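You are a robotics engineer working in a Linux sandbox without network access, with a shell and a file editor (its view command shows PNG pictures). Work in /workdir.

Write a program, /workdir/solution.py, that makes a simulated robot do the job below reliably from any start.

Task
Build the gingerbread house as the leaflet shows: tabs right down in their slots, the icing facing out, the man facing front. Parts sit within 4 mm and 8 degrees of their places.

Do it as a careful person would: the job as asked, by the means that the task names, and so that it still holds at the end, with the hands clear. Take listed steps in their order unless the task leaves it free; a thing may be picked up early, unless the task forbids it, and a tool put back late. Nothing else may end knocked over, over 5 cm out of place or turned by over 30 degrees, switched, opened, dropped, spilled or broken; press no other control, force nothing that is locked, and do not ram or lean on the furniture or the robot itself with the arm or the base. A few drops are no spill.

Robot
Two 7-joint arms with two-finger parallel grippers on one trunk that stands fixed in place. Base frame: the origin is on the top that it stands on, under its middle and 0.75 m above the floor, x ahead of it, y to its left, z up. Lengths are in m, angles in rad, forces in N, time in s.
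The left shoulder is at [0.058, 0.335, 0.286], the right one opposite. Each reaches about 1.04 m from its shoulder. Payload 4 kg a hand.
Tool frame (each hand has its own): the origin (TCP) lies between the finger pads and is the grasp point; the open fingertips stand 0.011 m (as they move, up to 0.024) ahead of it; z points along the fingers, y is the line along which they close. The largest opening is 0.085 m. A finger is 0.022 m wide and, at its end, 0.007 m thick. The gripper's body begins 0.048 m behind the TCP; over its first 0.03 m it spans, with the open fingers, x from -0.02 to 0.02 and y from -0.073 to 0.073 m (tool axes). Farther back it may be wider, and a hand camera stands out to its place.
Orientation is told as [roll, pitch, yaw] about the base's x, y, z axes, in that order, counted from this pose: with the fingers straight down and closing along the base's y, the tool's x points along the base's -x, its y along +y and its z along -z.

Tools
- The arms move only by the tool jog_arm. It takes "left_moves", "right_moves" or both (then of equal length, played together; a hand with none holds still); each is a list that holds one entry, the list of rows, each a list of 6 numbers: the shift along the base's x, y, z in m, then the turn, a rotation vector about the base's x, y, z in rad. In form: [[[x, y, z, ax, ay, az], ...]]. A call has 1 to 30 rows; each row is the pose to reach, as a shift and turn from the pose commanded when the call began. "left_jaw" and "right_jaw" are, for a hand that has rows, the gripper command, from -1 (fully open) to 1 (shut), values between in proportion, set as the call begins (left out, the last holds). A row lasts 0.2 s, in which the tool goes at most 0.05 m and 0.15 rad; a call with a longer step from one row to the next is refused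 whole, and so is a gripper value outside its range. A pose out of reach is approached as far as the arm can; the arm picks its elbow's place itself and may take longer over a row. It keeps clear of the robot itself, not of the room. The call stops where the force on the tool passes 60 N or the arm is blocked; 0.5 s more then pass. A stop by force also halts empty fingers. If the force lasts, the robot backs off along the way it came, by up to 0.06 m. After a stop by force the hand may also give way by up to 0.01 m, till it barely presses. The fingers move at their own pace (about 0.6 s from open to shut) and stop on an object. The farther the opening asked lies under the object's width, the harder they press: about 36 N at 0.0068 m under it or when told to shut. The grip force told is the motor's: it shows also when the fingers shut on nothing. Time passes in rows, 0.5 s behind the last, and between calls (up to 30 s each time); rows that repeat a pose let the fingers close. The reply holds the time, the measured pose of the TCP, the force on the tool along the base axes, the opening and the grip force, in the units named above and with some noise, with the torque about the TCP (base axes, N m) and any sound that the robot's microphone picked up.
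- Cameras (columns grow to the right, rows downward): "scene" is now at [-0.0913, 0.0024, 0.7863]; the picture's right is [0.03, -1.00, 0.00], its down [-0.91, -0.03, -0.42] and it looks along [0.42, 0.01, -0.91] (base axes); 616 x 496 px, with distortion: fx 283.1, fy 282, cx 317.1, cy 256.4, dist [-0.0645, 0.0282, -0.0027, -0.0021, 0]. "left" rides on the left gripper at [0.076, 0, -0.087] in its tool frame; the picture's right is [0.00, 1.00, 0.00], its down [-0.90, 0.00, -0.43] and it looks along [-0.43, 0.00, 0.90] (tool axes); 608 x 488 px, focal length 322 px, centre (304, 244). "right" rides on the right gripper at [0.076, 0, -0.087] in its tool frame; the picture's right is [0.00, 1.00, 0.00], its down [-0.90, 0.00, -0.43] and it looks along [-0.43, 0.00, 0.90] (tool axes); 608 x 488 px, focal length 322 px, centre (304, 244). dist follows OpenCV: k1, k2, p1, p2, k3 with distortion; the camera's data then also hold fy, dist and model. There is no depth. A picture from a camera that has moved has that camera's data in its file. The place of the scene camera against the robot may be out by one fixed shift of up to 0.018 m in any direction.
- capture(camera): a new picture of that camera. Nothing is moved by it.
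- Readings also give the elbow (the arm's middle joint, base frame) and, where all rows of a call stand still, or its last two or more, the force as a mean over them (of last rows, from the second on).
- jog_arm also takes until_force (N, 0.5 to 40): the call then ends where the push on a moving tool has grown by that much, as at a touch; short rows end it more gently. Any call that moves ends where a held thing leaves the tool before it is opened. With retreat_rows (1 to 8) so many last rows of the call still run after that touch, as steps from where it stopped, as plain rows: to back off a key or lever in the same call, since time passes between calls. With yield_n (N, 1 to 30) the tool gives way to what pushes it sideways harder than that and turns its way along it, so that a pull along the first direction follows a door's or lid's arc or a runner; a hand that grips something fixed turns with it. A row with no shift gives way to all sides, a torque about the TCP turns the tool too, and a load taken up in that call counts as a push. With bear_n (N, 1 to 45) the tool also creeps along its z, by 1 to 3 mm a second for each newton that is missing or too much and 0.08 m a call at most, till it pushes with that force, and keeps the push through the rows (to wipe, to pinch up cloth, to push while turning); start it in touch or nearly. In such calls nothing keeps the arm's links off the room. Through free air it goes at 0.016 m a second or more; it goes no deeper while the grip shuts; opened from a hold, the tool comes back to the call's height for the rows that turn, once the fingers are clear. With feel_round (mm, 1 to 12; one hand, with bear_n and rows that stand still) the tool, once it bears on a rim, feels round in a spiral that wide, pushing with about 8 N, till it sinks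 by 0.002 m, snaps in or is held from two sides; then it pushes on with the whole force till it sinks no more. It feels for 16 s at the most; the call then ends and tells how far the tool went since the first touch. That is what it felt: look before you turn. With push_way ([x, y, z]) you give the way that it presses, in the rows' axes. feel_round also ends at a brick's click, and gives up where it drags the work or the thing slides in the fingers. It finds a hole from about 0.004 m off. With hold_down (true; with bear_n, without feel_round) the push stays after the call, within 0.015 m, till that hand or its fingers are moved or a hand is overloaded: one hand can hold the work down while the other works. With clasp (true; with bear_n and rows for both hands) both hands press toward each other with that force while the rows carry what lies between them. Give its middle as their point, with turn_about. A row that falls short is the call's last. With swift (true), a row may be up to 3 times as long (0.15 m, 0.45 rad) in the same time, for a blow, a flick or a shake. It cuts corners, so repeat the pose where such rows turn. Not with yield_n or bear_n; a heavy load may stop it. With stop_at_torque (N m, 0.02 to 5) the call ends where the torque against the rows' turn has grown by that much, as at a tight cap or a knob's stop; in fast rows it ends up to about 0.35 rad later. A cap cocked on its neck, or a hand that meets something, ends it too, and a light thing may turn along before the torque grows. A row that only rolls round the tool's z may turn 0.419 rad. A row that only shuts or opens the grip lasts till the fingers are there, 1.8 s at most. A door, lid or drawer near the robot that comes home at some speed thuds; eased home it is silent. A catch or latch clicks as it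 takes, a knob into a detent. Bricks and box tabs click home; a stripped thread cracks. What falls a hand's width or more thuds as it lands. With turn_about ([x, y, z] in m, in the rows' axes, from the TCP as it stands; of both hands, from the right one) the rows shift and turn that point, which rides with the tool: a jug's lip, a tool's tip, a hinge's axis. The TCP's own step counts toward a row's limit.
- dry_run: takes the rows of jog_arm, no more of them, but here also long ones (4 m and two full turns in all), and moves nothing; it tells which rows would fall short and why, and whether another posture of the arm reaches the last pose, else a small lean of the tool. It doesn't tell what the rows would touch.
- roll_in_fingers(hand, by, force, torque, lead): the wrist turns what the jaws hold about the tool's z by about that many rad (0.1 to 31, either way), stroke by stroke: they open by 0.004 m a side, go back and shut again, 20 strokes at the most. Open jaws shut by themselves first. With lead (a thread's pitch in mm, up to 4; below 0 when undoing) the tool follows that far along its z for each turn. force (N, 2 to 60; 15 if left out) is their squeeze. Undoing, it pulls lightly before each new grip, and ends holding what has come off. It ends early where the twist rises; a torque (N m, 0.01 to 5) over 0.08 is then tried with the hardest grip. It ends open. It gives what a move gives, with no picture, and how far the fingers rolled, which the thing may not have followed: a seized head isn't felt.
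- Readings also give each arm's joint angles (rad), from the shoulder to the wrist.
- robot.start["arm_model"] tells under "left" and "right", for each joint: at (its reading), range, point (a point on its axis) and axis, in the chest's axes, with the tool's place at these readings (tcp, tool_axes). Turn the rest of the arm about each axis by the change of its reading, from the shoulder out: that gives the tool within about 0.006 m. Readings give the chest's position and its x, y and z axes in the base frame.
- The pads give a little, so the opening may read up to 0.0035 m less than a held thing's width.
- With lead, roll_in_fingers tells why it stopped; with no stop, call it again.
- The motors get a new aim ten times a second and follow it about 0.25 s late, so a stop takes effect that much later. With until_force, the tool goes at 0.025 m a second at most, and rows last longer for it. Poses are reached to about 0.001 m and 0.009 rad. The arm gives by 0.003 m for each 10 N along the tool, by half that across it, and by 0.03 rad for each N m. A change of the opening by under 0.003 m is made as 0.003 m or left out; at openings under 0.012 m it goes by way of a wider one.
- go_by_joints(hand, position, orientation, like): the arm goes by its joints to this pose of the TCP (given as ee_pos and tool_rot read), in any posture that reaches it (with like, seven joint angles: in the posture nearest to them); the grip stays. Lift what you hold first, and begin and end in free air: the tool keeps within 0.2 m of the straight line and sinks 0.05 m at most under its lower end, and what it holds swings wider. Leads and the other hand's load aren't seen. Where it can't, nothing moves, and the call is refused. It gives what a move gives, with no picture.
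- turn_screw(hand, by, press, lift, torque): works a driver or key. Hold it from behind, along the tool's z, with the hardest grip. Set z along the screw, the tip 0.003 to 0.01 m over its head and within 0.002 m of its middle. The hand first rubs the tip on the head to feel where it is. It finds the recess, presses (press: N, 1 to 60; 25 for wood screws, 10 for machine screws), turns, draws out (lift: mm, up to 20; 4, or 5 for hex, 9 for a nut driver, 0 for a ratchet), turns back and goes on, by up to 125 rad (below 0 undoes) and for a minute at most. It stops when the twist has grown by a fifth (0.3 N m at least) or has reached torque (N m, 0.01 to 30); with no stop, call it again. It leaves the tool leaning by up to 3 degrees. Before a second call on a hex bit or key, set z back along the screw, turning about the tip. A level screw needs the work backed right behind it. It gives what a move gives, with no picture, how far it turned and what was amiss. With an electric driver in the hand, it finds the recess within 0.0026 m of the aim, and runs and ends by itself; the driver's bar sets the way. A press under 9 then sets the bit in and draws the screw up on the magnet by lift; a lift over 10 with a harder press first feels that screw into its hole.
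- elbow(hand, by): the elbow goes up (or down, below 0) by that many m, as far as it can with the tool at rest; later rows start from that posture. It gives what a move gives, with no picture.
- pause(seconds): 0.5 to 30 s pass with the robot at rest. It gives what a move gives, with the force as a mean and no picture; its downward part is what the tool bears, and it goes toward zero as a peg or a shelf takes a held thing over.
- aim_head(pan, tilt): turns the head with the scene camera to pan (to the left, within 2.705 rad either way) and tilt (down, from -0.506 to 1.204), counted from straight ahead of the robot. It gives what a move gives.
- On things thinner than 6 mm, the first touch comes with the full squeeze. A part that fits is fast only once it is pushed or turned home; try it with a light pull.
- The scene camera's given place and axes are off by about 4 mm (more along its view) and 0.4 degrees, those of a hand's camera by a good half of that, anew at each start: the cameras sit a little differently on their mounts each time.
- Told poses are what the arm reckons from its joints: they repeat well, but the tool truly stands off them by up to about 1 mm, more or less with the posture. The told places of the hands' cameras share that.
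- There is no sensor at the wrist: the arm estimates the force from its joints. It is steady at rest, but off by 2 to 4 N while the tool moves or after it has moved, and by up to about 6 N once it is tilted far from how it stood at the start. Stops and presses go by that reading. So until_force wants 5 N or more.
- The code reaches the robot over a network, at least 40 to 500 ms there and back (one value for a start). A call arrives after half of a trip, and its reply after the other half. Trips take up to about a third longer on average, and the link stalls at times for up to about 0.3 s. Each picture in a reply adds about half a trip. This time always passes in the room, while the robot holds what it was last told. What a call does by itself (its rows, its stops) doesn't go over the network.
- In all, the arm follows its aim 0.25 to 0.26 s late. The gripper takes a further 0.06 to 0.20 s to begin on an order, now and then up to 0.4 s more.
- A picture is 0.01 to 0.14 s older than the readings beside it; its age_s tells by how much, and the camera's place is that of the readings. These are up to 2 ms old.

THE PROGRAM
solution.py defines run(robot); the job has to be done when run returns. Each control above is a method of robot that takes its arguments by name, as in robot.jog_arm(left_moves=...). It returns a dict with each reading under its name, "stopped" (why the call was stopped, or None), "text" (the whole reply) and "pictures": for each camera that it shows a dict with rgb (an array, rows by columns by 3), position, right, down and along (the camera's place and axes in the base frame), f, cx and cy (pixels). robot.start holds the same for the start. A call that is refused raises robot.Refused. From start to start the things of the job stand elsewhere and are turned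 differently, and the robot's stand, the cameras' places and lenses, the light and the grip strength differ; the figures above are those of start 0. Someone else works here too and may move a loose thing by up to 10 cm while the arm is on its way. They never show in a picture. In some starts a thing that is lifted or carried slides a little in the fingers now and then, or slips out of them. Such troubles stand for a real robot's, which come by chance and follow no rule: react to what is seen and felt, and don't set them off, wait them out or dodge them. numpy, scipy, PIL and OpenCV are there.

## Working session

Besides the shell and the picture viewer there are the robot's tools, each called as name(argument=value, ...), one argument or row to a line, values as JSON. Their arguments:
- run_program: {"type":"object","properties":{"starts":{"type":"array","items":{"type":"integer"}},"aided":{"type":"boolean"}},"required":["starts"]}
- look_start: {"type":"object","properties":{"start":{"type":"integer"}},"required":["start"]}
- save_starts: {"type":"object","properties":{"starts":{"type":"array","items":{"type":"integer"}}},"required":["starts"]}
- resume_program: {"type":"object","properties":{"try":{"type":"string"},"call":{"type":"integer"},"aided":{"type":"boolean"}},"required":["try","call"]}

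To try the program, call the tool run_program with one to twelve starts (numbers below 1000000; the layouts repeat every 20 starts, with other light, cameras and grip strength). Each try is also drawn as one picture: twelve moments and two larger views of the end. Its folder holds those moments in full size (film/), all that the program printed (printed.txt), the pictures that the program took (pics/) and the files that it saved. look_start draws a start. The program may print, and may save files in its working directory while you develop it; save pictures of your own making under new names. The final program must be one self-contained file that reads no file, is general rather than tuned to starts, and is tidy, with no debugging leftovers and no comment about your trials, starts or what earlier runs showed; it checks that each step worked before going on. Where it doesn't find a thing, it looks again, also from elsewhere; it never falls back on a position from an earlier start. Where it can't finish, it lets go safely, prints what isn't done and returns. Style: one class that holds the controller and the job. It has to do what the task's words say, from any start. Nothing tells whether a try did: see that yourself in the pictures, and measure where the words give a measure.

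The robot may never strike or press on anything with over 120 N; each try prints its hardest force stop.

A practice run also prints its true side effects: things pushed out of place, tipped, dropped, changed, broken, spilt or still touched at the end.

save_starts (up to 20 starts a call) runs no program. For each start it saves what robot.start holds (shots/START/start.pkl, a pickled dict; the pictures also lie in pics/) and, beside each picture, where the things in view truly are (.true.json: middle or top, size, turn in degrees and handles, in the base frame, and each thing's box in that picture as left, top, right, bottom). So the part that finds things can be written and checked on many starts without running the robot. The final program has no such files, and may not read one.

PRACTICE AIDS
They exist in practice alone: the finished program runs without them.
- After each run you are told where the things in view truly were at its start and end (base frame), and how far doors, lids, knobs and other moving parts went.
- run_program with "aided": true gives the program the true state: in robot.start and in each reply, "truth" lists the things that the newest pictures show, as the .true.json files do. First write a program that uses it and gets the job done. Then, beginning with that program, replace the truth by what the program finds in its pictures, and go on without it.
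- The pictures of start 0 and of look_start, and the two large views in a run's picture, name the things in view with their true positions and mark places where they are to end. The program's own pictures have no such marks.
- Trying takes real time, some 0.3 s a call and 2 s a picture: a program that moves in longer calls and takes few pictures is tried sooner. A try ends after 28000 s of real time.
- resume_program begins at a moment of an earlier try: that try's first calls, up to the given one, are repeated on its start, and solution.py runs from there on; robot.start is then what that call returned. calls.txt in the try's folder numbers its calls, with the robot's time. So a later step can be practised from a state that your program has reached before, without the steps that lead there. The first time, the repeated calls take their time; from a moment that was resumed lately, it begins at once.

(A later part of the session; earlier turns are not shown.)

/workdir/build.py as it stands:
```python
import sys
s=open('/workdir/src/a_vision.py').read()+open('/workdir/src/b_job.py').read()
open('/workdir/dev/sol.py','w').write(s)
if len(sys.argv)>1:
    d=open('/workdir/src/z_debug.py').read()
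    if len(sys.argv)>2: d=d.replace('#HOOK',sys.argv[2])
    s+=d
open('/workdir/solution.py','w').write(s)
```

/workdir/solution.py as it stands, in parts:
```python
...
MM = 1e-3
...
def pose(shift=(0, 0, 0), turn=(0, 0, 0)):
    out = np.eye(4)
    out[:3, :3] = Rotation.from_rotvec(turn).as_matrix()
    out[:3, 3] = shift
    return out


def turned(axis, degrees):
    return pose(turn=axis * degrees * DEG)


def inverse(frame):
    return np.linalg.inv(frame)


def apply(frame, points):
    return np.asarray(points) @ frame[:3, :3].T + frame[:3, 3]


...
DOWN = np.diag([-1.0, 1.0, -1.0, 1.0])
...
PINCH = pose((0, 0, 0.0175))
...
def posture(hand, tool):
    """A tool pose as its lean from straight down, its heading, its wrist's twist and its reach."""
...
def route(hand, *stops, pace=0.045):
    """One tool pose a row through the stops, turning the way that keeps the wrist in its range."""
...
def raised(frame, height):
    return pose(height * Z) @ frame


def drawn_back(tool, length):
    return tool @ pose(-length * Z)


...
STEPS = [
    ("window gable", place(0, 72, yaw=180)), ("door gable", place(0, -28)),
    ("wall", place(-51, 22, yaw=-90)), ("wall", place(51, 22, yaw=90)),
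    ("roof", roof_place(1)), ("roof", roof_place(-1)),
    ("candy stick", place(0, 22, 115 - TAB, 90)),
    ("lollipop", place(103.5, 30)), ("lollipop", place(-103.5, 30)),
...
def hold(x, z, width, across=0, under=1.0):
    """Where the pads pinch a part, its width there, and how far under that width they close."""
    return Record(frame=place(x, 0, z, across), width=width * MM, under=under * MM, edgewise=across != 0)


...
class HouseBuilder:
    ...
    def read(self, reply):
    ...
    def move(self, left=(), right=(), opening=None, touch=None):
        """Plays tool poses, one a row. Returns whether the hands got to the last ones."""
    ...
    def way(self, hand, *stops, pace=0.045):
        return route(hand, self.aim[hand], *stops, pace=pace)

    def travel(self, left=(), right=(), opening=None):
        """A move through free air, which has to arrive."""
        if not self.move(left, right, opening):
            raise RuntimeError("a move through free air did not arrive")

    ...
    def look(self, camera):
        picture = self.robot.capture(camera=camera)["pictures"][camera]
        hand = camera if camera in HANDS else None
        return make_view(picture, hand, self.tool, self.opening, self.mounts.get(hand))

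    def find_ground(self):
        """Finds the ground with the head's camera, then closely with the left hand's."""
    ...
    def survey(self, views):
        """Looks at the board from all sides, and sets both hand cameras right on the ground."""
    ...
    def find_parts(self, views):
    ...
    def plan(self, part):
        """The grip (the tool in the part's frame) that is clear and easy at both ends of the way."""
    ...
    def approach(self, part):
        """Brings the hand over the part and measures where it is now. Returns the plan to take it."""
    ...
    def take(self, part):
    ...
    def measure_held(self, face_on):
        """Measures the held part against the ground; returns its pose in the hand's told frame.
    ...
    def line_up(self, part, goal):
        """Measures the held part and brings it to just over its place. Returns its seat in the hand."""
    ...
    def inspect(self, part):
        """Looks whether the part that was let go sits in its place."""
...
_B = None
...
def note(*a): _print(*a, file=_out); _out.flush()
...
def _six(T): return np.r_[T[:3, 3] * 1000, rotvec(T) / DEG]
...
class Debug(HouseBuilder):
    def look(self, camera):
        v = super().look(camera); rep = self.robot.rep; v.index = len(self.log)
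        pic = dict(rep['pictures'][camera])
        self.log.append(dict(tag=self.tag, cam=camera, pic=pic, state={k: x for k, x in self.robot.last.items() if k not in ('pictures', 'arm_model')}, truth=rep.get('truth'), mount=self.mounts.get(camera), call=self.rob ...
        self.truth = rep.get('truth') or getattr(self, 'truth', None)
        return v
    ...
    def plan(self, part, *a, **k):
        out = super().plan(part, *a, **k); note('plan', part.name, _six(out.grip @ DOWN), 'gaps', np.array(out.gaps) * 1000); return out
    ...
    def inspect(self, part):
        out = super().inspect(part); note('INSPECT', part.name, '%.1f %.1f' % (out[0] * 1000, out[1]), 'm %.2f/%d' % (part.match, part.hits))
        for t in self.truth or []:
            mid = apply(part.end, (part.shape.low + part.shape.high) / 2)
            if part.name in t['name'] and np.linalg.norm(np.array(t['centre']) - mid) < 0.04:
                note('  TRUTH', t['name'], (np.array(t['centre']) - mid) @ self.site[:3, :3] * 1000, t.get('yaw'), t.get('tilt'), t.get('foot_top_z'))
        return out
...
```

```bash
cd /workdir && cat > dev/hook2.py <<'E'
def exp():
    B = _B; B.find_parts(B.survey(B.find_ground()))
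    P = lambda n: min([p for p in B.parts if p.name == n], key=lambda p: np.linalg.norm(p.pose[:3, 3] - B.site[:3, 3]))
    G = dict(STEPS[::-1])
    if B.site[0, 3] > 0.425:
        for name, unders in (('lollipop', [.6, .8, 1, 1.2, 1.5, 2, 2.5, 3, 4, 5, .7, .9, 1.1, 1.3, 1.7, 2.2, 2.7, 3.5]), ('candy stick', [.6, 1, 1.3, 1.6, 2, 2.5, 3, 4, 5]),
                             ('man', [-1, -.3, .3, .8, 1.2, 1.6, 2, 2.5]), ('wall', [.7, .8, .9, .7, .8, .9, .7, .8, .9, 2, .8, 1, 1.2]), ('door gable', [2.5, .8, 1, 1.2, 1.5]), ('roof', [.8, 1, 1.1, 1.2, 1.3, 1.4, 1.6, 1])):
            p = P(name); p.goal = G[name]; plan = B.approach(p); t = plan.start @ plan.grip
            B.move(B.way('left', drawn_back(t, .028), pace=.02) + route('left', drawn_back(t, .028), t, pace=.005), touch=6)
            for u in unders:
                B.move([B.aim['left']] * 2, opening=p.hold.width - u * MM); a = (B.opening['left'] * 1000, B.squeeze)
                B.read(B.robot.pause(seconds=1.5)); b = (B.opening['left'] * 1000, B.squeeze)
                note('EXP', name, u, '%.1f/%.1f' % a, '%.1f/%.1f' % b)
                B.move([B.aim['left']], opening=p.hold.width + .01)
            B.travel(B.way('left', drawn_back(t, .06), pace=.015))
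    else:
        p = P('lollipop'); p.goal = G['lollipop']
        for deep, how in ((2, 'wide'), (0.5, 'wide'), (2, 'two'), (3.5, 'wide'), (2, 'slow'), (2, 'pinch')):
            B.take(p); goal = p.end
            seat = B.line_up(p, goal); final = raised(goal, -deep * MM)
            B.move(B.way('left', *(e @ inverse(seat) for e in (raised(goal, .012), goal, final)), pace=.004))
            seat = B.measure_held(True); off = _six(inverse(goal) @ p.pose)
            if how in ('two', 'slow'):
                top = lambda T: apply(T, (0, 0, .059))
                d = apply(goal, (0, 0, .059)) - top(p.pose); d[2] = 0
                B.move([pose(d) @ B.aim['left']] * 2); B.measure_held(True); off = _six(inverse(goal) @ p.pose)
            if how == 'slow': B.move([B.aim['left']] * 2, opening=.0125)
            B.held = None; B.move([B.aim['left']] * 2, opening=.026)
            tl = lambda: [(t['tilt'], t['centre'], t['foot_top_z']) for t in B.truth if t['name'] == 'lollipop' and np.linalg.norm(np.array(t['centre'][:2]) - goal[:2, 3]) < .03]
            B.look('left'); t1 = tl()
            if how == 'pinch':
                here = B.aim['left']; B.travel(B.way('left', raised(here, .035), pace=.01), opening=.04)
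                e = goal @ pose((0, 0, .058)) @ turned(Z, 90) @ DOWN @ inverse(PINCH)
                e = min((e, e @ turned(Z, 180)), key=lambda e: abs(posture('left', e).twist))
                B.travel(B.way('left', raised(e, .035), pace=.02) + route('left', raised(e, .035), e, pace=.008), opening=.044)
                B.move([B.aim['left']] * 2, opening=.028); B.look('left'); t1 += tl(); B.move([B.aim['left']] * 2, opening=.044)
            B.travel(B.way('left', raised(B.aim['left'], .03), pace=.008) + [raised(B.aim['left'], .06)])
            B.inspect(p); note('EXP', deep, how, off, t1, tl())
_B.build = exp
E
python3 build.py debug "$(sed '2,$s/^/    /' dev/hook2.py)" && python3 -c "import ast;ast.parse(open('solution.py').read())"
```

```text
(no output)
```

run_program(
  starts=[107,111,113],
  aided=true,
)

```text
start 107: the program ran to its end; ended at 422 s after 229 calls; force stops 0; side effects: none; picture: runs/013_start107/film.png
truly, at the start (base frame, m): door gable middle [0.298, -0.107, 0.076], turned 45.0 degrees; window gable middle [0.209, -0.018, 0.076], turned 45.0 degrees; gingerbread wall middle [0.616, 0.239, 0.043], turned 45.0 degrees; gingerbread wall middle [0.542, 0.314, 0.043], turned 45.0 degrees; gingerbread fir middle [0.35, -0.216, 0.054], turned 45.0 degrees; gingerbread fir middle [0.739, 0.187, 0.054], turned 45.0 degrees; gingerbread man middle [0.411, -0.157, 0.05], turned 45.0 degrees; gingerbread roof middle [0.157, -0.162, 0.05], turned 135.0 degrees; gingerbread roof middle [0.681, 0.363, 0.05], turned -45.0 degrees; candy stick middle [0.604, -0.02, 0.02], turned -150.0 degrees; lollipop middle [0.679, 0.127, 0.049], turned 45.0 degrees; lollipop middle [0.796, 0.244, 0.049], turned 45.0 degrees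; gingerbread leaflet middle [0.265, 0.272, 0.133], turned 45.0 degrees; gingerbread ground middle [0.442, 0.088, 0.019], turned 45.0 degrees; gingerbread work board middle [0.47, 0.067, 0.013], turned 45.0 degrees; spinner lid middle [0.539, 0.685, 0.156], turned to -0.0 degrees (shut 0.0, open 100.0)
truly, at the end (base frame, m): door gable middle [0.298, -0.107, 0.076], turned 45.0 degrees; window gable middle [0.209, -0.018, 0.076], turned 45.0 degrees; gingerbread wall middle [0.616, 0.24, 0.043], turned 45.0 degrees; gingerbread wall middle [0.542, 0.314, 0.043], turned 45.0 degrees; gingerbread fir middle [0.35, -0.216, 0.054], turned 45.0 degrees; gingerbread fir middle [0.739, 0.187, 0.054], turned 45.0 degrees; gingerbread man middle [0.411, -0.157, 0.05], turned 45.0 degrees; gingerbread roof middle [0.157, -0.161, 0.05], turned 135.0 degrees; gingerbread roof middle [0.681, 0.363, 0.05], turned -45.0 degrees; candy stick middle [0.604, -0.02, 0.02], turned -150.0 degrees; lollipop middle [0.677, 0.126, 0.049], turned 46.0 degrees; lollipop middle [0.795, 0.244, 0.049], turned 45.0 degrees; spinner lid middle [0.539, 0.685, 0.156], turned to -0.0 degrees (shut 0.0, open 100.0); spinner basket middle [0.534, 0.689, 0.08], turned to -0.0 degrees (shut 0.0, open 360.0); salad spinner middle [0.535, 0.703, 0.079], turned 45.0 degrees; gingerbread ground middle [0.442, 0.088, 0.019], turned 45.0 degrees
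truly, parts that move: spinner lid turns from 0 (shut) to 100 (open) degrees: -0 at the start, -0 to -0 on the way, -0 at the end; spinner basket turns from 0 (shut) to 360 (open) degrees: -0 at the start, -0 to -0 on the way, -0 at the end
calls 229 t 421.8 site [442.37  88.3   25.94   0.06   0.02  44.98]

start 111: the program ran to its end; ended at 213 s after 129 calls; force stops 0; side effects: none; picture: runs/013_start111/film.png
truly, at the start (base frame, m): door gable middle [0.263, -0.143, 0.076], turned 45.0 degrees; window gable middle [0.173, -0.053, 0.076], turned 45.0 degrees; gingerbread wall middle [0.581, 0.204, 0.043], turned 45.0 degrees; gingerbread wall middle [0.507, 0.278, 0.043], turned 45.0 degrees; gingerbread fir middle [0.315, -0.251, 0.054], turned 45.0 degrees; gingerbread fir middle [0.704, 0.152, 0.054], turned 45.0 degrees; gingerbread man middle [0.376, -0.192, 0.05], turned 45.0 degrees; gingerbread roof middle [0.121, -0.197, 0.05], turned 135.0 degrees; gingerbread roof middle [0.646, 0.328, 0.05], turned -45.0 degrees; candy stick middle [0.602, -0.018, 0.02], turned 36.0 degrees; lollipop middle [0.643, 0.092, 0.049], turned 45.0 degrees; lollipop middle [0.76, 0.209, 0.049], turned 45.0 degrees; gingerbread leaflet middle [0.216, 0.221, 0.133], turned 45.0 degrees; gingerbread ground middle [0.407, 0.053, 0.019], turned 45.0 degrees; gingerbread work board middle [0.435, 0.032, 0.013], turned 45.0 degrees
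truly, at the end (base frame, m): door gable middle [0.263, -0.143, 0.076], turned 45.0 degrees; window gable middle [0.173, -0.053, 0.076], turned 45.0 degrees; gingerbread wall middle [0.581, 0.204, 0.043], turned 45.0 degrees; gingerbread wall middle [0.507, 0.278, 0.043], turned 45.0 degrees; gingerbread fir middle [0.315, -0.251, 0.054], turned 45.0 degrees; gingerbread fir middle [0.704, 0.152, 0.054], turned 45.0 degrees; gingerbread man middle [0.376, -0.192, 0.05], turned 45.0 degrees; gingerbread roof middle [0.121, -0.197, 0.05], turned 135.0 degrees; gingerbread roof middle [0.646, 0.328, 0.05], turned -45.0 degrees; candy stick middle [0.602, -0.018, 0.02], turned 36.0 degrees; lollipop middle [0.46, 0.149, 0.052], turned 45.0 degrees; gingerbread ground middle [0.407, 0.053, 0.019], turned 45.0 degrees; gingerbread work board middle [0.435, 0.032, 0.013], turned 45.0 degrees; gingerbread leaflet middle [0.216, 0.221, 0.133], turned 45.0 degrees
calls 129 t 211.9 site [406.71  53.12  25.55   0.04   0.08  45.04]

start 113: the program ran to its end; ended at 184 s after 129 calls; force stops 0; side effects: none; picture: runs/013_start113/film.png
truly, at the start (base frame, m): door gable middle [0.263, -0.143, 0.076], turned 45.0 degrees; window gable middle [0.173, -0.053, 0.076], turned 45.0 degrees; gingerbread wall middle [0.581, 0.204, 0.043], turned 45.0 degrees; gingerbread wall middle [0.507, 0.278, 0.043], turned 45.0 degrees; gingerbread fir middle [0.315, -0.251, 0.054], turned 45.0 degrees; gingerbread fir middle [0.704, 0.152, 0.054], turned 45.0 degrees; gingerbread man middle [0.376, -0.192, 0.05], turned 45.0 degrees; gingerbread roof middle [0.121, -0.197, 0.05], turned 135.0 degrees; gingerbread roof middle [0.646, 0.328, 0.05],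 turned -45.0 degrees; candy stick middle [0.606, 0.003, 0.02], turned 51.0 degrees; lollipop middle [0.645, 0.093, 0.049], turned 45.0 degrees; lollipop middle [0.761, 0.209, 0.049], turned 45.0 degrees; gingerbread leaflet middle [0.23, 0.237, 0.133], turned 45.0 degrees; gingerbread ground middle [0.407, 0.053, 0.019], turned 45.0 degrees; gingerbread work board middle [0.435, 0.032, 0.013], turned 45.0 degrees; spinner lid middle [0.503, 0.649, 0.156], turned to -0.0 degrees (shut 0.0, open 100.0)
truly, at the end (base frame, m): door gable middle [0.263, -0.143, 0.076], turned 45.0 degrees; window gable middle [0.173, -0.053, 0.076], turned 45.0 degrees; gingerbread wall middle [0.581, 0.204, 0.043], turned 45.0 degrees; gingerbread wall middle [0.507, 0.278, 0.043], turned 45.0 degrees; gingerbread fir middle [0.315, -0.251, 0.054], turned 45.0 degrees; gingerbread fir middle [0.704, 0.152, 0.054], turned 45.0 degrees; gingerbread man middle [0.376, -0.192, 0.05], turned 45.0 degrees; gingerbread roof middle [0.121, -0.197, 0.05], turned 135.0 degrees; gingerbread roof middle [0.646, 0.328, 0.05], turned -45.0 degrees; candy stick middle [0.606, 0.003, 0.02], turned 51.0 degrees; lollipop middle [0.455, 0.151, 0.052], turned 45.0 degrees; gingerbread ground middle [0.406, 0.054, 0.019], turned 45.0 degrees; gingerbread work board middle [0.435, 0.032, 0.013], turned 45.0 degrees; gingerbread leaflet middle [0.23, 0.237, 0.133], turned 45.0 degrees
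truly, parts that move: spinner lid turns from 0 (shut) to 100 (open) degrees: -0 at the start, -0 to -0 on the way, -0 at the end
calls 129 t 183.6 site [407.18  52.85  26.75  -0.02   0.07  44.95]
```

```bash
cd /workdir; grep -h EXP runs/013_start107/detail.txt | awk '{n=$2; if(n!=p){printf "\n%s: ", n; p=n}; printf "%s→%s,%s  ", $(NF-2), $(NF-1), $NF}'; echo; grep -h "EXP\|Error" runs/013_start11*/detail.txt | cut -c1-260
```

```text
lollipop: 0.6→9.9/0.7,9.9/0.6  0.8→9.9/0.2,9.9/0.4  1→9.6/5.5,9.6/4.9  1.2→9.6/2.8,9.6/3.6  1.5→9.3/19.6,9.3/18.8  2→9.3/19.7,9.3/19.8  2.5→9.6/8.5,9.6/8.5  3→9.3/20.9,9.3/21.0  4→8.7/23.7,8.7/23.3  5→8.7/24.4,8.7/24.5  0.7→9.6/0.0,9.6/0.1  0.9→9.3/0.6,9.3/0.6  1.1→9.3/0.7,9.3/1.2  1.3→9.3/2.4,9.3/2.9  1.7→9.3/3.1,9.3/3.0  2.2→9.3/3.5,9.3/3.3  2.7→8.7/22.3,8.7/22.8  3.5→8.7/10.1,8.7/10.7  
candy: 0.6→15.9/1.6,15.9/1.1  1→15.9/3.7,15.9/3.0  1.3→15.9/4.3,15.9/4.2  1.6→15.9/4.1,15.9/4.3  2→15.7/4.6,15.7/4.6  2.5→15.9/8.4,15.9/8.3  3→15.9/8.3,15.9/7.9  4→15.9/15.0,15.9/15.1  5→15.9/19.4,15.9/18.7  
man: -1→44.7/0.1,44.7/0.1  -0.3→44.7/0.1,44.7/0.1  0.3→44.1/0.5,44.1/0.6  0.8→43.2/1.6,43.2/1.1  1.2→43.5/0.7,43.5/1.1  1.6→43.2/2.1,43.2/1.3  2→42.9/2.8,42.9/2.6  2.5→42.9/3.4,42.9/3.3  
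wall: 0.7→8.1/2.6,8.1/2.3  0.8→8.1/1.2,8.1/1.2  0.9→8.1/0.8,8.1/0.8  0.7→8.1/0.5,8.1/0.1  0.8→8.1/0.1,8.1/0.0  0.9→7.5/4.5,7.5/4.7  0.7→8.1/2.6,8.1/2.9  0.8→8.1/1.4,8.1/1.2  0.9→8.1/1.2,8.1/1.5  2→7.5/5.3,7.5/5.5  0.8→8.1/2.4,8.1/2.7  1→8.1/1.3,8.1/1.8  1.2→7.2/26.2,7.2/25.4  
door: 2.5→7.5/9.3,7.5/9.1  0.8→7.5/3.6,7.5/4.0  1→8.1/2.2,8.1/1.5  1.2→7.2/26.0,7.2/26.6  1.5→7.2/27.8,7.2/28.4  
roof: 0.8→7.2/0.1,7.2/0.1  1→6.7/1.4,6.7/2.3  1.1→6.7/3.8,6.7/3.7  1.2→6.7/5.0,6.7/4.5  1.3→6.7/5.0,6.7/5.1  1.4→6.7/5.5,6.7/4.9  1.6→6.7/6.1,6.7/5.2  1→6.7/5.2,6.7/5.2  
EXP 2 wide [-0.88 -0.48 -1.91 -0.1   0.34 -0.23] [(2, [0.459, 0.146, 0.052], [0.015, 0.089])] [(2, [0.459, 0.146, 0.052], [0.015, 0.089])]
EXP 0.5 wide [-0.09  0.44 -0.91  0.04 -0.25 -0.19] [(1, [0.458, 0.146, 0.052], [0.015, 0.089])] [(1, [0.458, 0.146, 0.052], [0.015, 0.089])]
EXP 2 two [-1.06 -0.17 -1.84 -0.02  1.09 -0.01] [(6, [0.461, 0.146, 0.052], [0.014, 0.089])] [(6, [0.461, 0.146, 0.052], [0.014, 0.089])]
EXP 3.5 wide [-0.85 -0.11 -2.   -0.11  0.54  0.03] [(0, [0.459, 0.147, 0.052], [0.015, 0.089])] [(0, [0.459, 0.147, 0.052], [0.015, 0.089])]
EXP 2 slow [-0.73 -0.43 -2.29 -0.2   0.31  0.01] [(5, [0.456, 0.146, 0.052], [0.014, 0.09])] [(5, [0.456, 0.146, 0.052], [0.014, 0.09])]
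EXP 2 pinch [-0.4  -0.   -2.11  0.04  0.33 -0.09] [(1, [0.459, 0.148, 0.052], [0.015, 0.089]), (1, [0.459, 0.147, 0.052], [0.015, 0.089])] [(5, [0.46, 0.149, 0.052], [0.014, 0.09])]
EXP 2 wide [-0.09  0.12 -2.76 -0.13  0.15 -0.02] [(1, [0.458, 0.148, 0.052], [0.015, 0.089])] [(1, [0.458, 0.148, 0.052], [0.015, 0.089])]
EXP 0.5 wide [-0.41  0.02 -1.17  0.1   0.92 -0.02] [(5, [0.459, 0.15, 0.052], [0.014, 0.09])] [(5, [0.459, 0.15, 0.052], [0.014, 0.09])]
EXP 2 two [-0.12 -0.08 -3.26  0.08  0.39 -0.2 ] [(6, [0.458, 0.151, 0.052], [0.014, 0.09])] [(6, [0.458, 0.151, 0.052], [0.014, 0.09])]
EXP 3.5 wide [ 0.14 -0.14 -3.04 -0.16 -1.03 -0.  ] [(6, [0.458, 0.145, 0.052], [0.014, 0.09])] [(6, [0.458, 0.145, 0.052], [0.014, 0.09])]
EXP 2 slow [-0.28 -0.07 -2.16 -0.18  0.26  0.01] [(7, [0.459, 0.145, 0.052], [0.014, 0.089])] [(7, [0.459, 0.145, 0.052], [0.014, 0.089])]
EXP 2 pinch [-0.71 -0.21 -2.54  0.27  1.23 -0.04] [(7, [0.455, 0.152, 0.052], [0.014, 0.089]), (7, [0.455, 0.151, 0.052], [0.014, 0.089])] [(7, [0.455, 0.151, 0.052], [0.014, 0.089])]
```

```bash
cd /workdir && ls && wc -l src/*.py && cat src/a_vision.py
```

```text
build.py
dev
m0.png
m1.png
m2.png
pics
runs
shots
solution.py
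src
start0
tab.py
  473 src/a_vision.py
  594 src/b_job.py
   75 src/z_debug.py
 1142 total
"""Builds the gingerbread house: the left arm sets the parts, the right hand's camera watches.

Every part is known by its outline and its icing. It is found by matching that drawing against
colour maps of the pictures, and then measured by fitting the drawing's edges to them.
"""
from itertools import product
from types import SimpleNamespace as Record

import cv2
import numpy as np
from scipy.spatial.transform import Rotation

MM = 1e-3
DEG = np.pi / 180
X, Y, Z = np.eye(3)
GINGER, PALE, GREEN, YELLOW, RED = range(5)


# ---------------------------------------------------------------- poses (4 x 4 matrices)

def pose(shift=(0, 0, 0), turn=(0, 0, 0)):
    out = np.eye(4)
    out[:3, :3] = Rotation.from_rotvec(turn).as_matrix()
    out[:3, 3] = shift
    return out


def turned(axis, degrees):
    return pose(turn=axis * degrees * DEG)


def inverse(frame):
    return np.linalg.inv(frame)


def apply(frame, points):
    return np.asarray(points) @ frame[:3, :3].T + frame[:3, 3]


def rotvec(frame):
    return Rotation.from_matrix(frame[:3, :3]).as_rotvec()


def unit(vectors):
    return vectors / np.maximum(np.linalg.norm(vectors, axis=-1, keepdims=True), 1e-12)


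def lattice(shifts, turns):
    """All poses made of one of the shifts and one of the turns."""
    out = np.tile(np.array(turns), (len(shifts), 1, 1, 1))
    out[:, :, :3, 3] += np.asarray(shifts)[:, None]
    return out.reshape(-1, 4, 4)


def grid(*axes):
    return np.stack(np.meshgrid(*axes, indexing="ij"), -1).reshape(-1, len(axes))


def span(reach, step):
    return np.arange(-round(reach / step), round(reach / step) + 1) * step


# ---------------------------------------------------------------- drawings of the parts
# A part's frame: x to the right and z up as seen from its iced side, which faces -y.
# The origin is the middle of its lower end. Drawings are in mm.

def arc(x, z, radius, first=0, last=360, pieces=16):
    angles = np.linspace(first, last, pieces + 1) * DEG
    return [(x + radius * np.cos(a), z + radius * np.sin(a)) for a in angles]


def oblong(x, z, width, height):
    corners = [(-1, -1), (1, -1), (1, 1), (-1, 1), (-1, -1)]
    return [(x + a * width / 2, z + b * height / 2) for a, b in corners]


def mirrored(half):
    return list(half) + [(-x, z) for x, z in reversed(half) if x] + [half[0]]


def trace(line, y, step):
    """Points along a line of the drawing, clear of its corners, with tangents and normals."""
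    points, tangents = [], []
    line = np.array([(x, y, z) for x, z in line], float)
    for a, b in zip(line, line[1:]):
        length = np.linalg.norm(b - a)
        inner = max(length - 2, 0)
        count = int(inner / step) + 1
        places = (length - inner) / 2 + inner * (np.arange(count) + 0.5) / count
        points.append(a + np.outer(places / length, b - a))
        tangents.append(np.tile((b - a) / length, (count, 1)))
    tangents = np.vstack(tangents)
    return np.vstack(points) * MM, tangents, np.cross(tangents, -Y)


def table(*columns):
    count = len(columns[0])
    return np.hstack([np.broadcast_to(c, (count, 3 if np.ndim(c) else 1)) for c in columns])


def mark(points, tangents, face, ink, radius=0.0):
    """Edge rows: point, tangent (ink to its left), shown face, hidden face, slant, radius, ink."""
    return table(points, tangents, face, -face, 0.25 if face.any() else -1, radius * MM, ink)


def rim(points, tangents, one, other, ink):
    """Edge rows of a ridge between two faces; it is an outline where just one of them shows."""
    side = np.sign((np.cross(tangents, one) * other).sum(-1, keepdims=True))
    return np.vstack([table(points, tangents * side, one, other, 0, 0, ink),
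                      table(points, -tangents * side, other, one, 0, 0, ink)])


def distance_map(outline):
    """Signed distance to an outline, on a half millimetre grid that starts at the given corner."""
    corner = np.min(outline, 0) - 40
    size = ((np.max(outline, 0) + 40 - corner) * 2).astype(int)
    inside = np.zeros(size[::-1], np.uint8)
    cv2.fillPoly(inside, [np.round((outline - corner) * 32).astype(np.int32)], 1, shift=4)
    distance = cv2.distanceTransform(1 - inside, cv2.DIST_L2, 5)
    distance -= cv2.distanceTransform(inside, cv2.DIST_L2, 5)
    return corner * MM, distance * MM / 2


def plate(outline, icing=(), sweets=(), slots=(), thickness=8.0, ink=GINGER, piping=PALE,
          step=2.0, inset=2.0):
    """A flat part. Its probes are rows of: a point on an ink, one beside it, the face, the ink."""
    half, outline = thickness / 2, np.array(outline, float)
    edges, probes = [], []
    for side in (-1, 1):
        points, tangents, normals = trace(outline, side * half, step)
        edges.append(rim(points, tangents, side * Y, normals, ink))
    sides = np.cross(unit(np.insert(np.diff(outline, axis=0), 1, 0, axis=1)), -Y)
    for (x, z), before, after in zip(outline, np.roll(sides, 1, 0), sides):
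        if np.cross(before, after)[1] < -0.3:
            edges.append(rim(np.array([(x, y, z) for y in (-2, 0, 2)]) * MM, Y, before, after, ink))
    points, _, normals = trace(outline, 0, 3 * step)
    probes.append(table(points - inset * MM * normals, points + (4 + inset) * MM * normals, 0 * Y, ink))
    for line in icing:
        points, tangents, _ = trace(line, -half - 0.3, 1.5 * step)
        edges += [mark(points, side * tangents, -Y, piping, 1.4) for side in (-1, 1)]
        points, _, normals = trace(line, -half - 0.5, 4 * step)
        probes += [table(points, points + side * 5 * MM * normals, -Y, piping) for side in (-1, 1)]
    for x, z, radius, proud, colour in sweets:
        points, tangents, normals = trace(arc(x, z, radius, pieces=12), -half - proud / 2, step)
        edges.append(mark(points, tangents, -Y, colour))
        points, normals = points[::2], normals[::2] * MM
        probes.append(table(points - 0.7 * radius * normals, points + 4 * normals, -Y, colour))
    for line in slots:
        edges.append(mark(*trace(line[::-1], -half, step / 2)[:2], -Y, ink))
    corner, distance = distance_map(outline)
    low, high = (np.insert(f(outline, 0), 1, y) * MM for f, y in ((np.min, -half), (np.max, half)))
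    return Record(edges=np.vstack(edges), probes=np.vstack(probes), ink=ink, corner=corner,
                  distance=distance, low=low, high=high, middle=(low + high) / 2)


def lollipop():
    shape = plate(arc(0, 59.8, 14, pieces=20), thickness=10, ink=YELLOW)
    points, tangents, normals = trace([(0, 1), (0, 45)], 0, 1.0)
    rod = [mark(points, side * tangents, 0 * Y, PALE, 2.3) for side in (-1, 1)]
    beside = [table(points, points + side * 6 * MM * normals, 0 * Y, PALE)[::8] for side in (-1, 1)]
    shape.edges, shape.probes = np.vstack([shape.edges] + rod), np.vstack([shape.probes] + beside)
    shape.low[2] = 0
    return shape


def candy_stick():
    shape = plate(oblong(0, 8, 140, 16), thickness=16, ink=RED)
    points, tangents, _ = trace([(-70, 8), (70, 8)], 0, 1.0)
    edges = [mark(points[::step], side * tangents[::step], 0 * Y, ink, 8)
             for side in (-1, 1) for ink, step in ((RED, 2), (PALE, 6))]
    around = np.array([(0, y, z) for y, z in arc(0, 0, 1, pieces=48)[1:]])
    for side in (-1, 1):
        stripes_end, cap = ((around * 8 + (side * x, 0, 8)) * MM for x in (68.5, 70))
        edges.append(table(stripes_end, side * np.cross(around, X), around, 0 * Y, 0.3, 0, RED))
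        edges.append(rim(cap, np.cross(around, X), around, side * X, PALE))
    core = grid(np.linspace(-68, 68, 35), (-3, 3), (11,))
    ends = grid((-69, -66, -63, -60, 60, 63, 66, 69), (-4, 0, 4), (11,))
    probes = [table(core * MM, core * (1, 5, 1) * MM, 0 * Y, RED),
              table(ends * MM, (ends + np.sign(ends) * (13, 0, 0)) * MM, 0 * Y, RED)]
    shape.edges, shape.probes = np.vstack(edges), np.vstack(probes)
    return shape


def kit():
    gable = mirrored([(29.6, 0), (29.6, 9.6), (54.5, 9.6), (54.5, 39.5), (73.3, 55), (68.5, 60.5),
                      (61.7, 54.7), (13, 112.7), (13, 126.5), (8.7, 126.5), (8.7, 115)])
    trim = [(48, 13), (48, 61.5), (0, 110), (-48, 61.5), (-48, 13)]
    doorway = [(16, 12)] + arc(0, 39, 16, 0, 180, 8) + [(-16, 12)]
    scallops = [arc(x, z, 12, 180, 360, 5)[:5 if x == 60 else 6]
                for x in range(-60, 61, 24) for z in (23, 45, 67)]
    tiles = [(-60, 67, GREEN), (-12, 67, RED), (36, 67, YELLOW),
             (-36, 45, YELLOW), (12, 45, GREEN), (60, 45, RED),
             (-60, 23, RED), (-12, 23, YELLOW), (36, 23, GREEN)]
    slots = [oblong(0, v, 60.8, 8.8) for v in (-28, 72)]
    slots += [oblong(u, 22, 8.8, 50.8) for u in (-51, 51)]
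    slots += [oblong(u, v, 18.8, 8.8) for u, v in ((-92, -68), (92, -68), (-36, -78))]
    slots += [arc(u, 30, 2.7, pieces=8) for u in (-103.5, 103.5)]
    border = [[(-105, v), (105, v)] for v in (-95, 95)] + [[(u, -80), (u, 80)] for u in (-120, 120)]
    return {
        "ground": plate(mirrored([(115, -100), (125, -90), (125, 90), (115, 100)]), border,
                        [(u, v, 7, 2, PALE) for u, v in ((12, -46), (16, -63), (12, -80))],
                        slots, thickness=12, step=4.0, inset=13),
        "door gable": plate(gable, [trim, doorway], [(0, 78.5, 7.3, 3, RED)]),
        "window gable": plate(gable, [trim, arc(0, 53.5, 18.7), [(-17, 53.5), (17, 53.5)],
                                      [(0, 36.5), (0, 70.5)]]),
        "roof": plate(oblong(0, 37.3, 149.4, 74.2), scallops,
                      [(x, z, 5.3, 3, colour) for x, z, colour in tiles], thickness=7, step=3.0),
        "wall": plate(mirrored([(24.6, 0), (24.6, 9.6), (44.8, 9.6), (44.8, 61.2)]),
                      [oblong(0, 34.3, 30, 26), [(-14, 34.3), (14, 34.3)], [(0, 22), (0, 46)]],
                      [(x, 34.3, 5.2, 3, GREEN) for x in (-31, 31)]),
        "fir": plate(mirrored([(8.7, 0), (8.7, 9.6), (11.3, 9.6), (11.3, 17.5), (25.3, 17.5),
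                               (13, 39.5), (19.5, 39.5), (7.5, 59.5), (12.5, 59.5), (0, 83)]),
                     [[(-19, 20), (19, 20), (-10, 32), (12, 41), (-6, 51.5), (5.5, 62), (0, 72)]],
                     piping=GREEN, step=1.5),
        "man": plate(mirrored([(8.7, 0), (8.7, 9.6), (17.3, 9.6), (17.3, 17), (11.3, 33),
                               (11.3, 40), (21.7, 40), (21.7, 49)] + arc(0, 63.5, 12, -60, 75, 5)),
                     [arc(0, 63.5, 6, 210, 330, 3)],
                     [(0, z, 2.8, 2, RED) for z in (33, 43)], step=1.5),
        "lollipop": lollipop(),
        "candy stick": candy_stick(),
    }


def distance_to(shape, points):
    """How far points, given in a part's frame, lie outside it (below 0: inside)."""
    cell = ((points[..., ::2] - shape.corner) * 2 / MM).round().astype(int)
    rows, columns = shape.distance.shape
    flat = shape.distance[cell[..., 1].clip(0, rows - 1), cell[..., 0].clip(0, columns - 1)]
    deep = np.abs(points[..., 1]) - shape.high[1]
    return np.where((flat > 0) & (deep > 0), np.hypot(flat, deep), np.maximum(flat, deep))


# ---------------------------------------------------------------- the hand

DOWN = np.diag([-1.0, 1.0, -1.0, 1.0])
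MOUNT = pose((0.0757, 0, -0.0874)) @ turned(Y, -25.47) @ turned(Z, 90)


def hand_boxes(opening):
    """Points of boxes that cover a hand, in its tool frame: first the fingers', last the wrist's."""
    gap = opening / 2 / MM
    tip = 24.5 - 13.5 * (gap / 42.5) ** 2
    finger = [(11, gap, gap + 7, tip - 38, tip), (11, gap, gap + 14, tip - 40, tip - 5),
              (15, gap, gap + 31, tip - 54, tip - 38), (20, gap * 0.8, 55 + gap / 2, -55, tip - 54)]
    boxes = [((-x, x), (side * y0, side * y1), (z0, z1))
             for x, y0, y1, z0, z1 in finger for side in (-1, 1)]
    boxes += [((-20, 20), (-72, 72), (-85, -48)), ((-40, 40), (-43, 43), (-200, -70)),
              ((-58, -38), (-18, 18), (-125, -78)), ((40, 102), (-20, 20), (-125, -72)),
              ((40, 90), (-48, 48), (-175, -148)), ((-48, 48), (-48, 48), (-340, -200))]
    return [grid(*[np.linspace(a, b, 2 + int(abs(b - a) / 9)) for a, b in box]) * MM
            for box in boxes]


# ---------------------------------------------------------------- pictures

def ramp(values, none, full):
    return np.clip((values - none) / (full - none), 0, 1)


def ink_maps(rgb):
    """How much each pixel looks like each of the kit's colours."""
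    r, g, b = cv2.GaussianBlur(rgb.astype(np.float32), (0, 0), 0.6).transpose(2, 0, 1) + 3
    green, blue = g / r, b / r
    red = ramp(green, 0.62, 0.45) * ramp(green - blue, 0.14, 0.07) * ramp(r, 50, 80)
    return np.stack([ramp(green, 0.66, 0.53) * ramp(r, 20, 35) * (1 - red),
                     ramp(blue, 0.42, 0.65) * ramp(np.minimum(r, g), 60, 95),
                     ramp(green, 1.0, 1.35) * ramp(g, 30, 45),
                     ramp(green - blue, 0.46, 0.58) * ramp(green, 0.58, 0.68) * ramp(green, 1.2, 1.05) * ramp(r, 60, 90),
                     red])


def make_view(picture, hand=None, tools=None, openings=None, mount=np.eye(4)):
    """A picture made ready for measuring, with the hands in it masked out."""
    rgb, f = picture["rgb"], picture["f"]
    lens = np.array([[f, 0, picture["cx"] - 0.5], [0, f, picture["cy"] - 0.5], [0, 0, 1]])
    if "dist" in picture:
        true_lens = lens.copy()
        true_lens[1, 1] = picture.get("fy", f)
        rgb = cv2.undistort(rgb, true_lens, np.array(picture["dist"]), None, lens)
    if hand:
        camera = tools[hand] @ mount @ MOUNT
    else:
        camera = pose(picture["position"])
        camera[:3, :3] = np.array([picture[axis] for axis in ("right", "down", "along")]).T
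    clear = np.zeros(rgb.shape[:2], np.uint8)
    clear[3:-32 if hand else -3, 3:-3] = 1
    for owner, tool in (tools or {}).items():
        for box in hand_boxes(openings[owner])[:8 if owner == hand else None]:
            points = apply(inverse(camera) @ tool, box)
            points = points[points[:, 2] > 0.01]
            if len(points):
                hull = cv2.convexHull(project(lens, points).astype(np.int32))
                cv2.fillConvexPoly(clear, hull, 0)
    return Record(hand=hand, tool=tools[hand] if hand else None, camera=camera, lens=lens,
                  light=(rgb.astype(np.float32) / 255) ** 2.2, inks=ink_maps(rgb),
                  clear=cv2.erode(clear, np.ones((5, 5))).astype(bool))


def project(lens, points):
    return points[..., :2] / np.maximum(points[..., 2:], 1e-3) * lens[0, 0] + lens[:2, 2]


def cells(view, pixels):
    rows, columns = view.clear.shape
    pixels = (pixels + 0.5).astype(np.int32)
    return pixels[..., 1].clip(0, rows - 1), pixels[..., 0].clip(0, columns - 1)


def seen_at(view, poses, points):
    """The pixels of a part's points for each of many poses."""
    frames = (inverse(view.camera) @ poses)[:, :3].astype(np.float32)
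    placed = frames @ np.c_[points, np.ones(len(points))].T.astype(np.float32)
    return cells(view, project(view.lens.astype(np.float32), placed.transpose(0, 2, 1)))


def likeness(views, shape, poses, slant=0.3):
    """For each pose, from 0 to 1: how well the part's drawing matches the pictures' colours."""
    on, beside, faces, inks = np.split(shape.probes, [3, 6, 9], axis=1)
    inks = inks[:, 0].astype(int)
    total, count = np.zeros(len(poses)), np.zeros(len(poses))
    for view, first in product(views, range(0, len(poses), 2000)):
        some = poses[first:first + 2000]
        sight = view.camera[:3, 3] - some[:, :3] @ np.r_[shape.middle, 1]
        sight = unit(np.einsum("ni,nij->nj", sight, some[:, :3, :3]))
        inner, outer = seen_at(view, some, on), seen_at(view, some, beside)
        used = view.clear[inner] & view.clear[outer] & (np.abs(sight[:, 1:2]) >= slant)
        shown = sight @ faces.T >= 0
        contrast = view.inks[(inks, *inner)] - view.inks[(inks, *outer)]
        total[first:first + 2000] += (contrast * used * shown).sum(1)
        count[first:first + 2000] += (used * np.where(shown, 1, 0.3)).sum(1)
    return total / (count + 0.3 * len(inks))


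def promising(views, shape, poses, share):
    """The poses at which the part's body would mostly lie on its own colour."""
    own = shape.probes[shape.probes[:, 9] == shape.ink, :3]
    body = own[np.linspace(0, len(own) - 1, 8).astype(int)] * 0.6 + shape.middle * 0.4
    total, count = np.zeros(len(poses)), np.zeros(len(poses))
    for view in views:
        where = seen_at(view, poses, body)
        total += (cv2.dilate(view.inks[shape.ink], np.ones((5, 5)))[where] * view.clear[where]).sum(1)
        count += view.clear[where].sum(1)
    return poses[total > share * np.maximum(count, 6)]


def blocked(eye, points, thing, margin):
    """Whether the sight lines from the eye to the points pass through a thing."""
    shape, into = thing.shape, inverse(thing.pose)
    points = apply(into, points)
    rays = unit(apply(into, eye) - points) + 1e-9
    ends = np.stack([shape.low - margin - points, shape.high + margin - points]) / rays
    near, far = np.maximum(ends.min(0).max(1), 2 * MM), ends.max(0).min(1)
    out = far > near
    steps = near[out, None] + (far - near)[out, None] * np.linspace(0.02, 0.98, 16)
    marched = points[out, None] + steps[..., None] * rays[out, None]
    out[out] = (distance_to(shape, marched) < margin + 0.2 * MM).any(1)
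    return out


def visible_edges(view, thing, things):
    edges, eye = thing.shape.edges, view.camera[:3, 3]
    sight = unit(apply(inverse(thing.pose), eye) - edges[:, :3])
    edges = edges[((sight * edges[:, 6:9]).sum(1) > edges[:, 12])
                  & ((sight * edges[:, 9:12]).sum(1) <= 0)]
    points = apply(thing.pose, edges[:, :3])
    keep = view.clear[cells(view, project(view.lens, apply(inverse(view.camera), points)))]
    exempt = (edges[:, 12] > 0) | (distance_to(thing.shape, edges[:, :3]) < -0.9 * MM)
    keep &= exempt | ~blocked(eye, points, thing, -0.8 * MM)
    for other in things:
        if other is not thing and other.pose is not None:
            keep &= ~blocked(eye, points, other, 1.5 * MM)
    return edges[keep]


def measure_edges(view, frame, edges, reach):
    """Looks across each edge for its colour step: offsets (pixels), weights, points, normals."""
    points = apply(frame, edges[:, :3])
    outward = unit(np.cross(points, edges[:, 3:6] @ frame[:3, :3].T))
    points = points + edges[:, 13:14] * outward
    normals = unit(outward[:, :2])
    offsets = span(reach + 2, 0.5)
    line = project(view.lens, points)[:, None] + offsets[:, None] * normals[:, None]
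    aside = (normals[:, ::-1] * (1, -1))[:, None]
    left, middle, right = (cv2.remap(view.light, (line + k * aside).astype(np.float32), None,
                                     cv2.INTER_LINEAR) for k in (-1, 0, 1))
    profile = (left + middle + right) / 3
    step = np.linalg.norm(profile[:, 2:] - profile[:, :-2], axis=-1)
    before, peak, after = step[:, 1:-5], step[:, 3:-3], step[:, 5:-1]
    askew = np.linalg.norm(left - right, axis=-1)[:, 4:-4] / 2
    level = np.linalg.norm(profile[:, 4:-4], axis=-1) + 0.02
    ink = view.inks[(edges[:, 14:].astype(int), *cells(view, line))]
    inside, outside = np.maximum(ink[:, :-8], ink[:, 2:-6]), np.minimum(ink[:, 8:], ink[:, 6:-2])
    trust = ramp((peak - 1.5 * askew) / level, 0.06, 0.3) * inside * (1 - 0.6 * outside)
    trust *= (peak >= step[:, 2:-4]) & (peak > step[:, 4:-2])
    merit = trust * np.sqrt(peak) * np.exp(-0.5 * (offsets[4:-4] / reach) ** 2)
    best = np.arange(len(edges)), merit.argmax(1)
    bend = np.minimum(before - 2 * peak + after, -1e-6)[best]
    found = offsets[4:-4][best[1]] + np.clip((before - after)[best] / (2 * bend), -1, 1)
    return found, trust[best], points, normals


def motion_rows(pulls, points, frame):
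    """How edge offsets change as the points shift and turn with a frame given in camera axes."""
    pulls = pulls @ frame[:3, :3]
    return np.c_[pulls, np.cross(apply(inverse(frame), points), pulls)]


def fit(views, things, loose, anchors=(), mounts=None, wobble=(0.5 * MM, 1e-3), reach=6):
    """Moves the loose things, and the cameras a little, till their edges lie on the pictures'.

    loose lists (thing, frame, spread): how far it may shift along and turn about that frame's axes.
    Anchors stay put and steady the cameras; all things may hide each other. With mounts, the way
    the cameras sit on the hands is corrected too. Each of the loose things and anchors gets its
    hits and match: the number of its visible edges that were found, and their share.
    """
    hands = sorted(mounts or ())
    spreads = [spread for _, _, spread in loose] + [np.repeat(wobble, 3)] * len(views)
    spreads = np.ravel(spreads + [np.repeat((3 * MM, 6e-3), 3)] * len(hands))
    state = np.zeros((len(spreads) // 6, 6))
    starts = [inverse(frame) @ thing.pose for thing, frame, _ in loose]
    seats = [inverse(view.tool) @ view.camera for view in views]
    measured = [thing for thing, _, _ in loose] + list(anchors)
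    reaches = [reach, reach, reach * 0.7, reach * 0.5, 2.5, 2, 2, 2]
    for round_, width in enumerate(reaches):
        if round_ in (0, 3):
            edges = [[visible_edges(view, thing, things) for thing in measured] for view in views]
        normal, pull = np.diag(spreads ** -2.0), -state.ravel() / spreads ** 2
        tally = np.zeros((len(measured), 2))
        for (v, view), (t, thing) in product(enumerate(views), enumerate(measured)):
            if len(edges[v][t]) == 0:
                continue
            into = inverse(view.camera)
            found, trust, points, normals = measure_edges(view, into @ thing.pose, edges[v][t], width)
            depth = points[:, 2:]
            pulls = np.c_[normals, -(normals * points[:, :2]).sum(1, keepdims=True) / depth]
            pulls *= view.lens[0, 0] / depth
            rows = np.zeros((len(found), *state.shape))
            rows[:, len(loose) + v] = -motion_rows(pulls, points, inverse(seats[v]))
            if hands:
                rows[:, len(loose) + len(views) + hands.index(view.hand)] = rows[:, len(loose) + v]
            if t < len(loose):
                rows[:, t] = motion_rows(pulls, points, into @ loose[t][1])
            rows = rows.reshape(len(found), -1)
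            weight = trust / (1 + (found / (0.35 * width)) ** 2) ** 2
            normal += rows.T @ (weight[:, None] * rows)
            pull += rows.T @ (weight * found)
            tally[t] += ((trust > 0.15) & (np.abs(found) < 1)).sum(), len(found)
        state += np.linalg.solve(normal, pull).reshape(-1, 6)
        moves = [pose(x[:3], x[3:]) for x in state]
        for (thing, frame, _), move, start in zip(loose, moves, starts):
            thing.pose = frame @ move @ start
        mended = dict(zip(hands, moves[len(loose) + len(views):]))
        for view, move, seat in zip(views, moves[len(loose):], seats):
            view.camera = view.tool @ move @ mended.get(view.hand, np.eye(4)) @ seat
    for thing, (hits, count) in zip(measured, tally):
        thing.hits, thing.match = hits, hits / max(count, 1)
    for hand in hands:
        mounts[hand] = mended[hand] @ mounts[hand]


def sweet_rows(view, shape, seat):
    """How much of each sweet's colour lies in each picture row, where a held part shows."""
    corners = grid(*zip(shape.low - 3 * MM * Y, shape.high))
    pixels = project(view.lens, apply(inverse(view.camera) @ view.tool @ seat, corners))
    strip = np.zeros(view.clear.shape, np.uint8)
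    cv2.fillConvexPoly(strip, cv2.convexHull(pixels.astype(np.int32)), 1)
    return (view.inks[GREEN:] * strip).sum(2)


def row_shift(before, after):
    """By how many picture rows the sweets have moved."""
    shifts = sorted(range(-20, 21), key=abs)
    return max(shifts, key=lambda shift: (np.roll(before, shift, 1) * after).sum())
```

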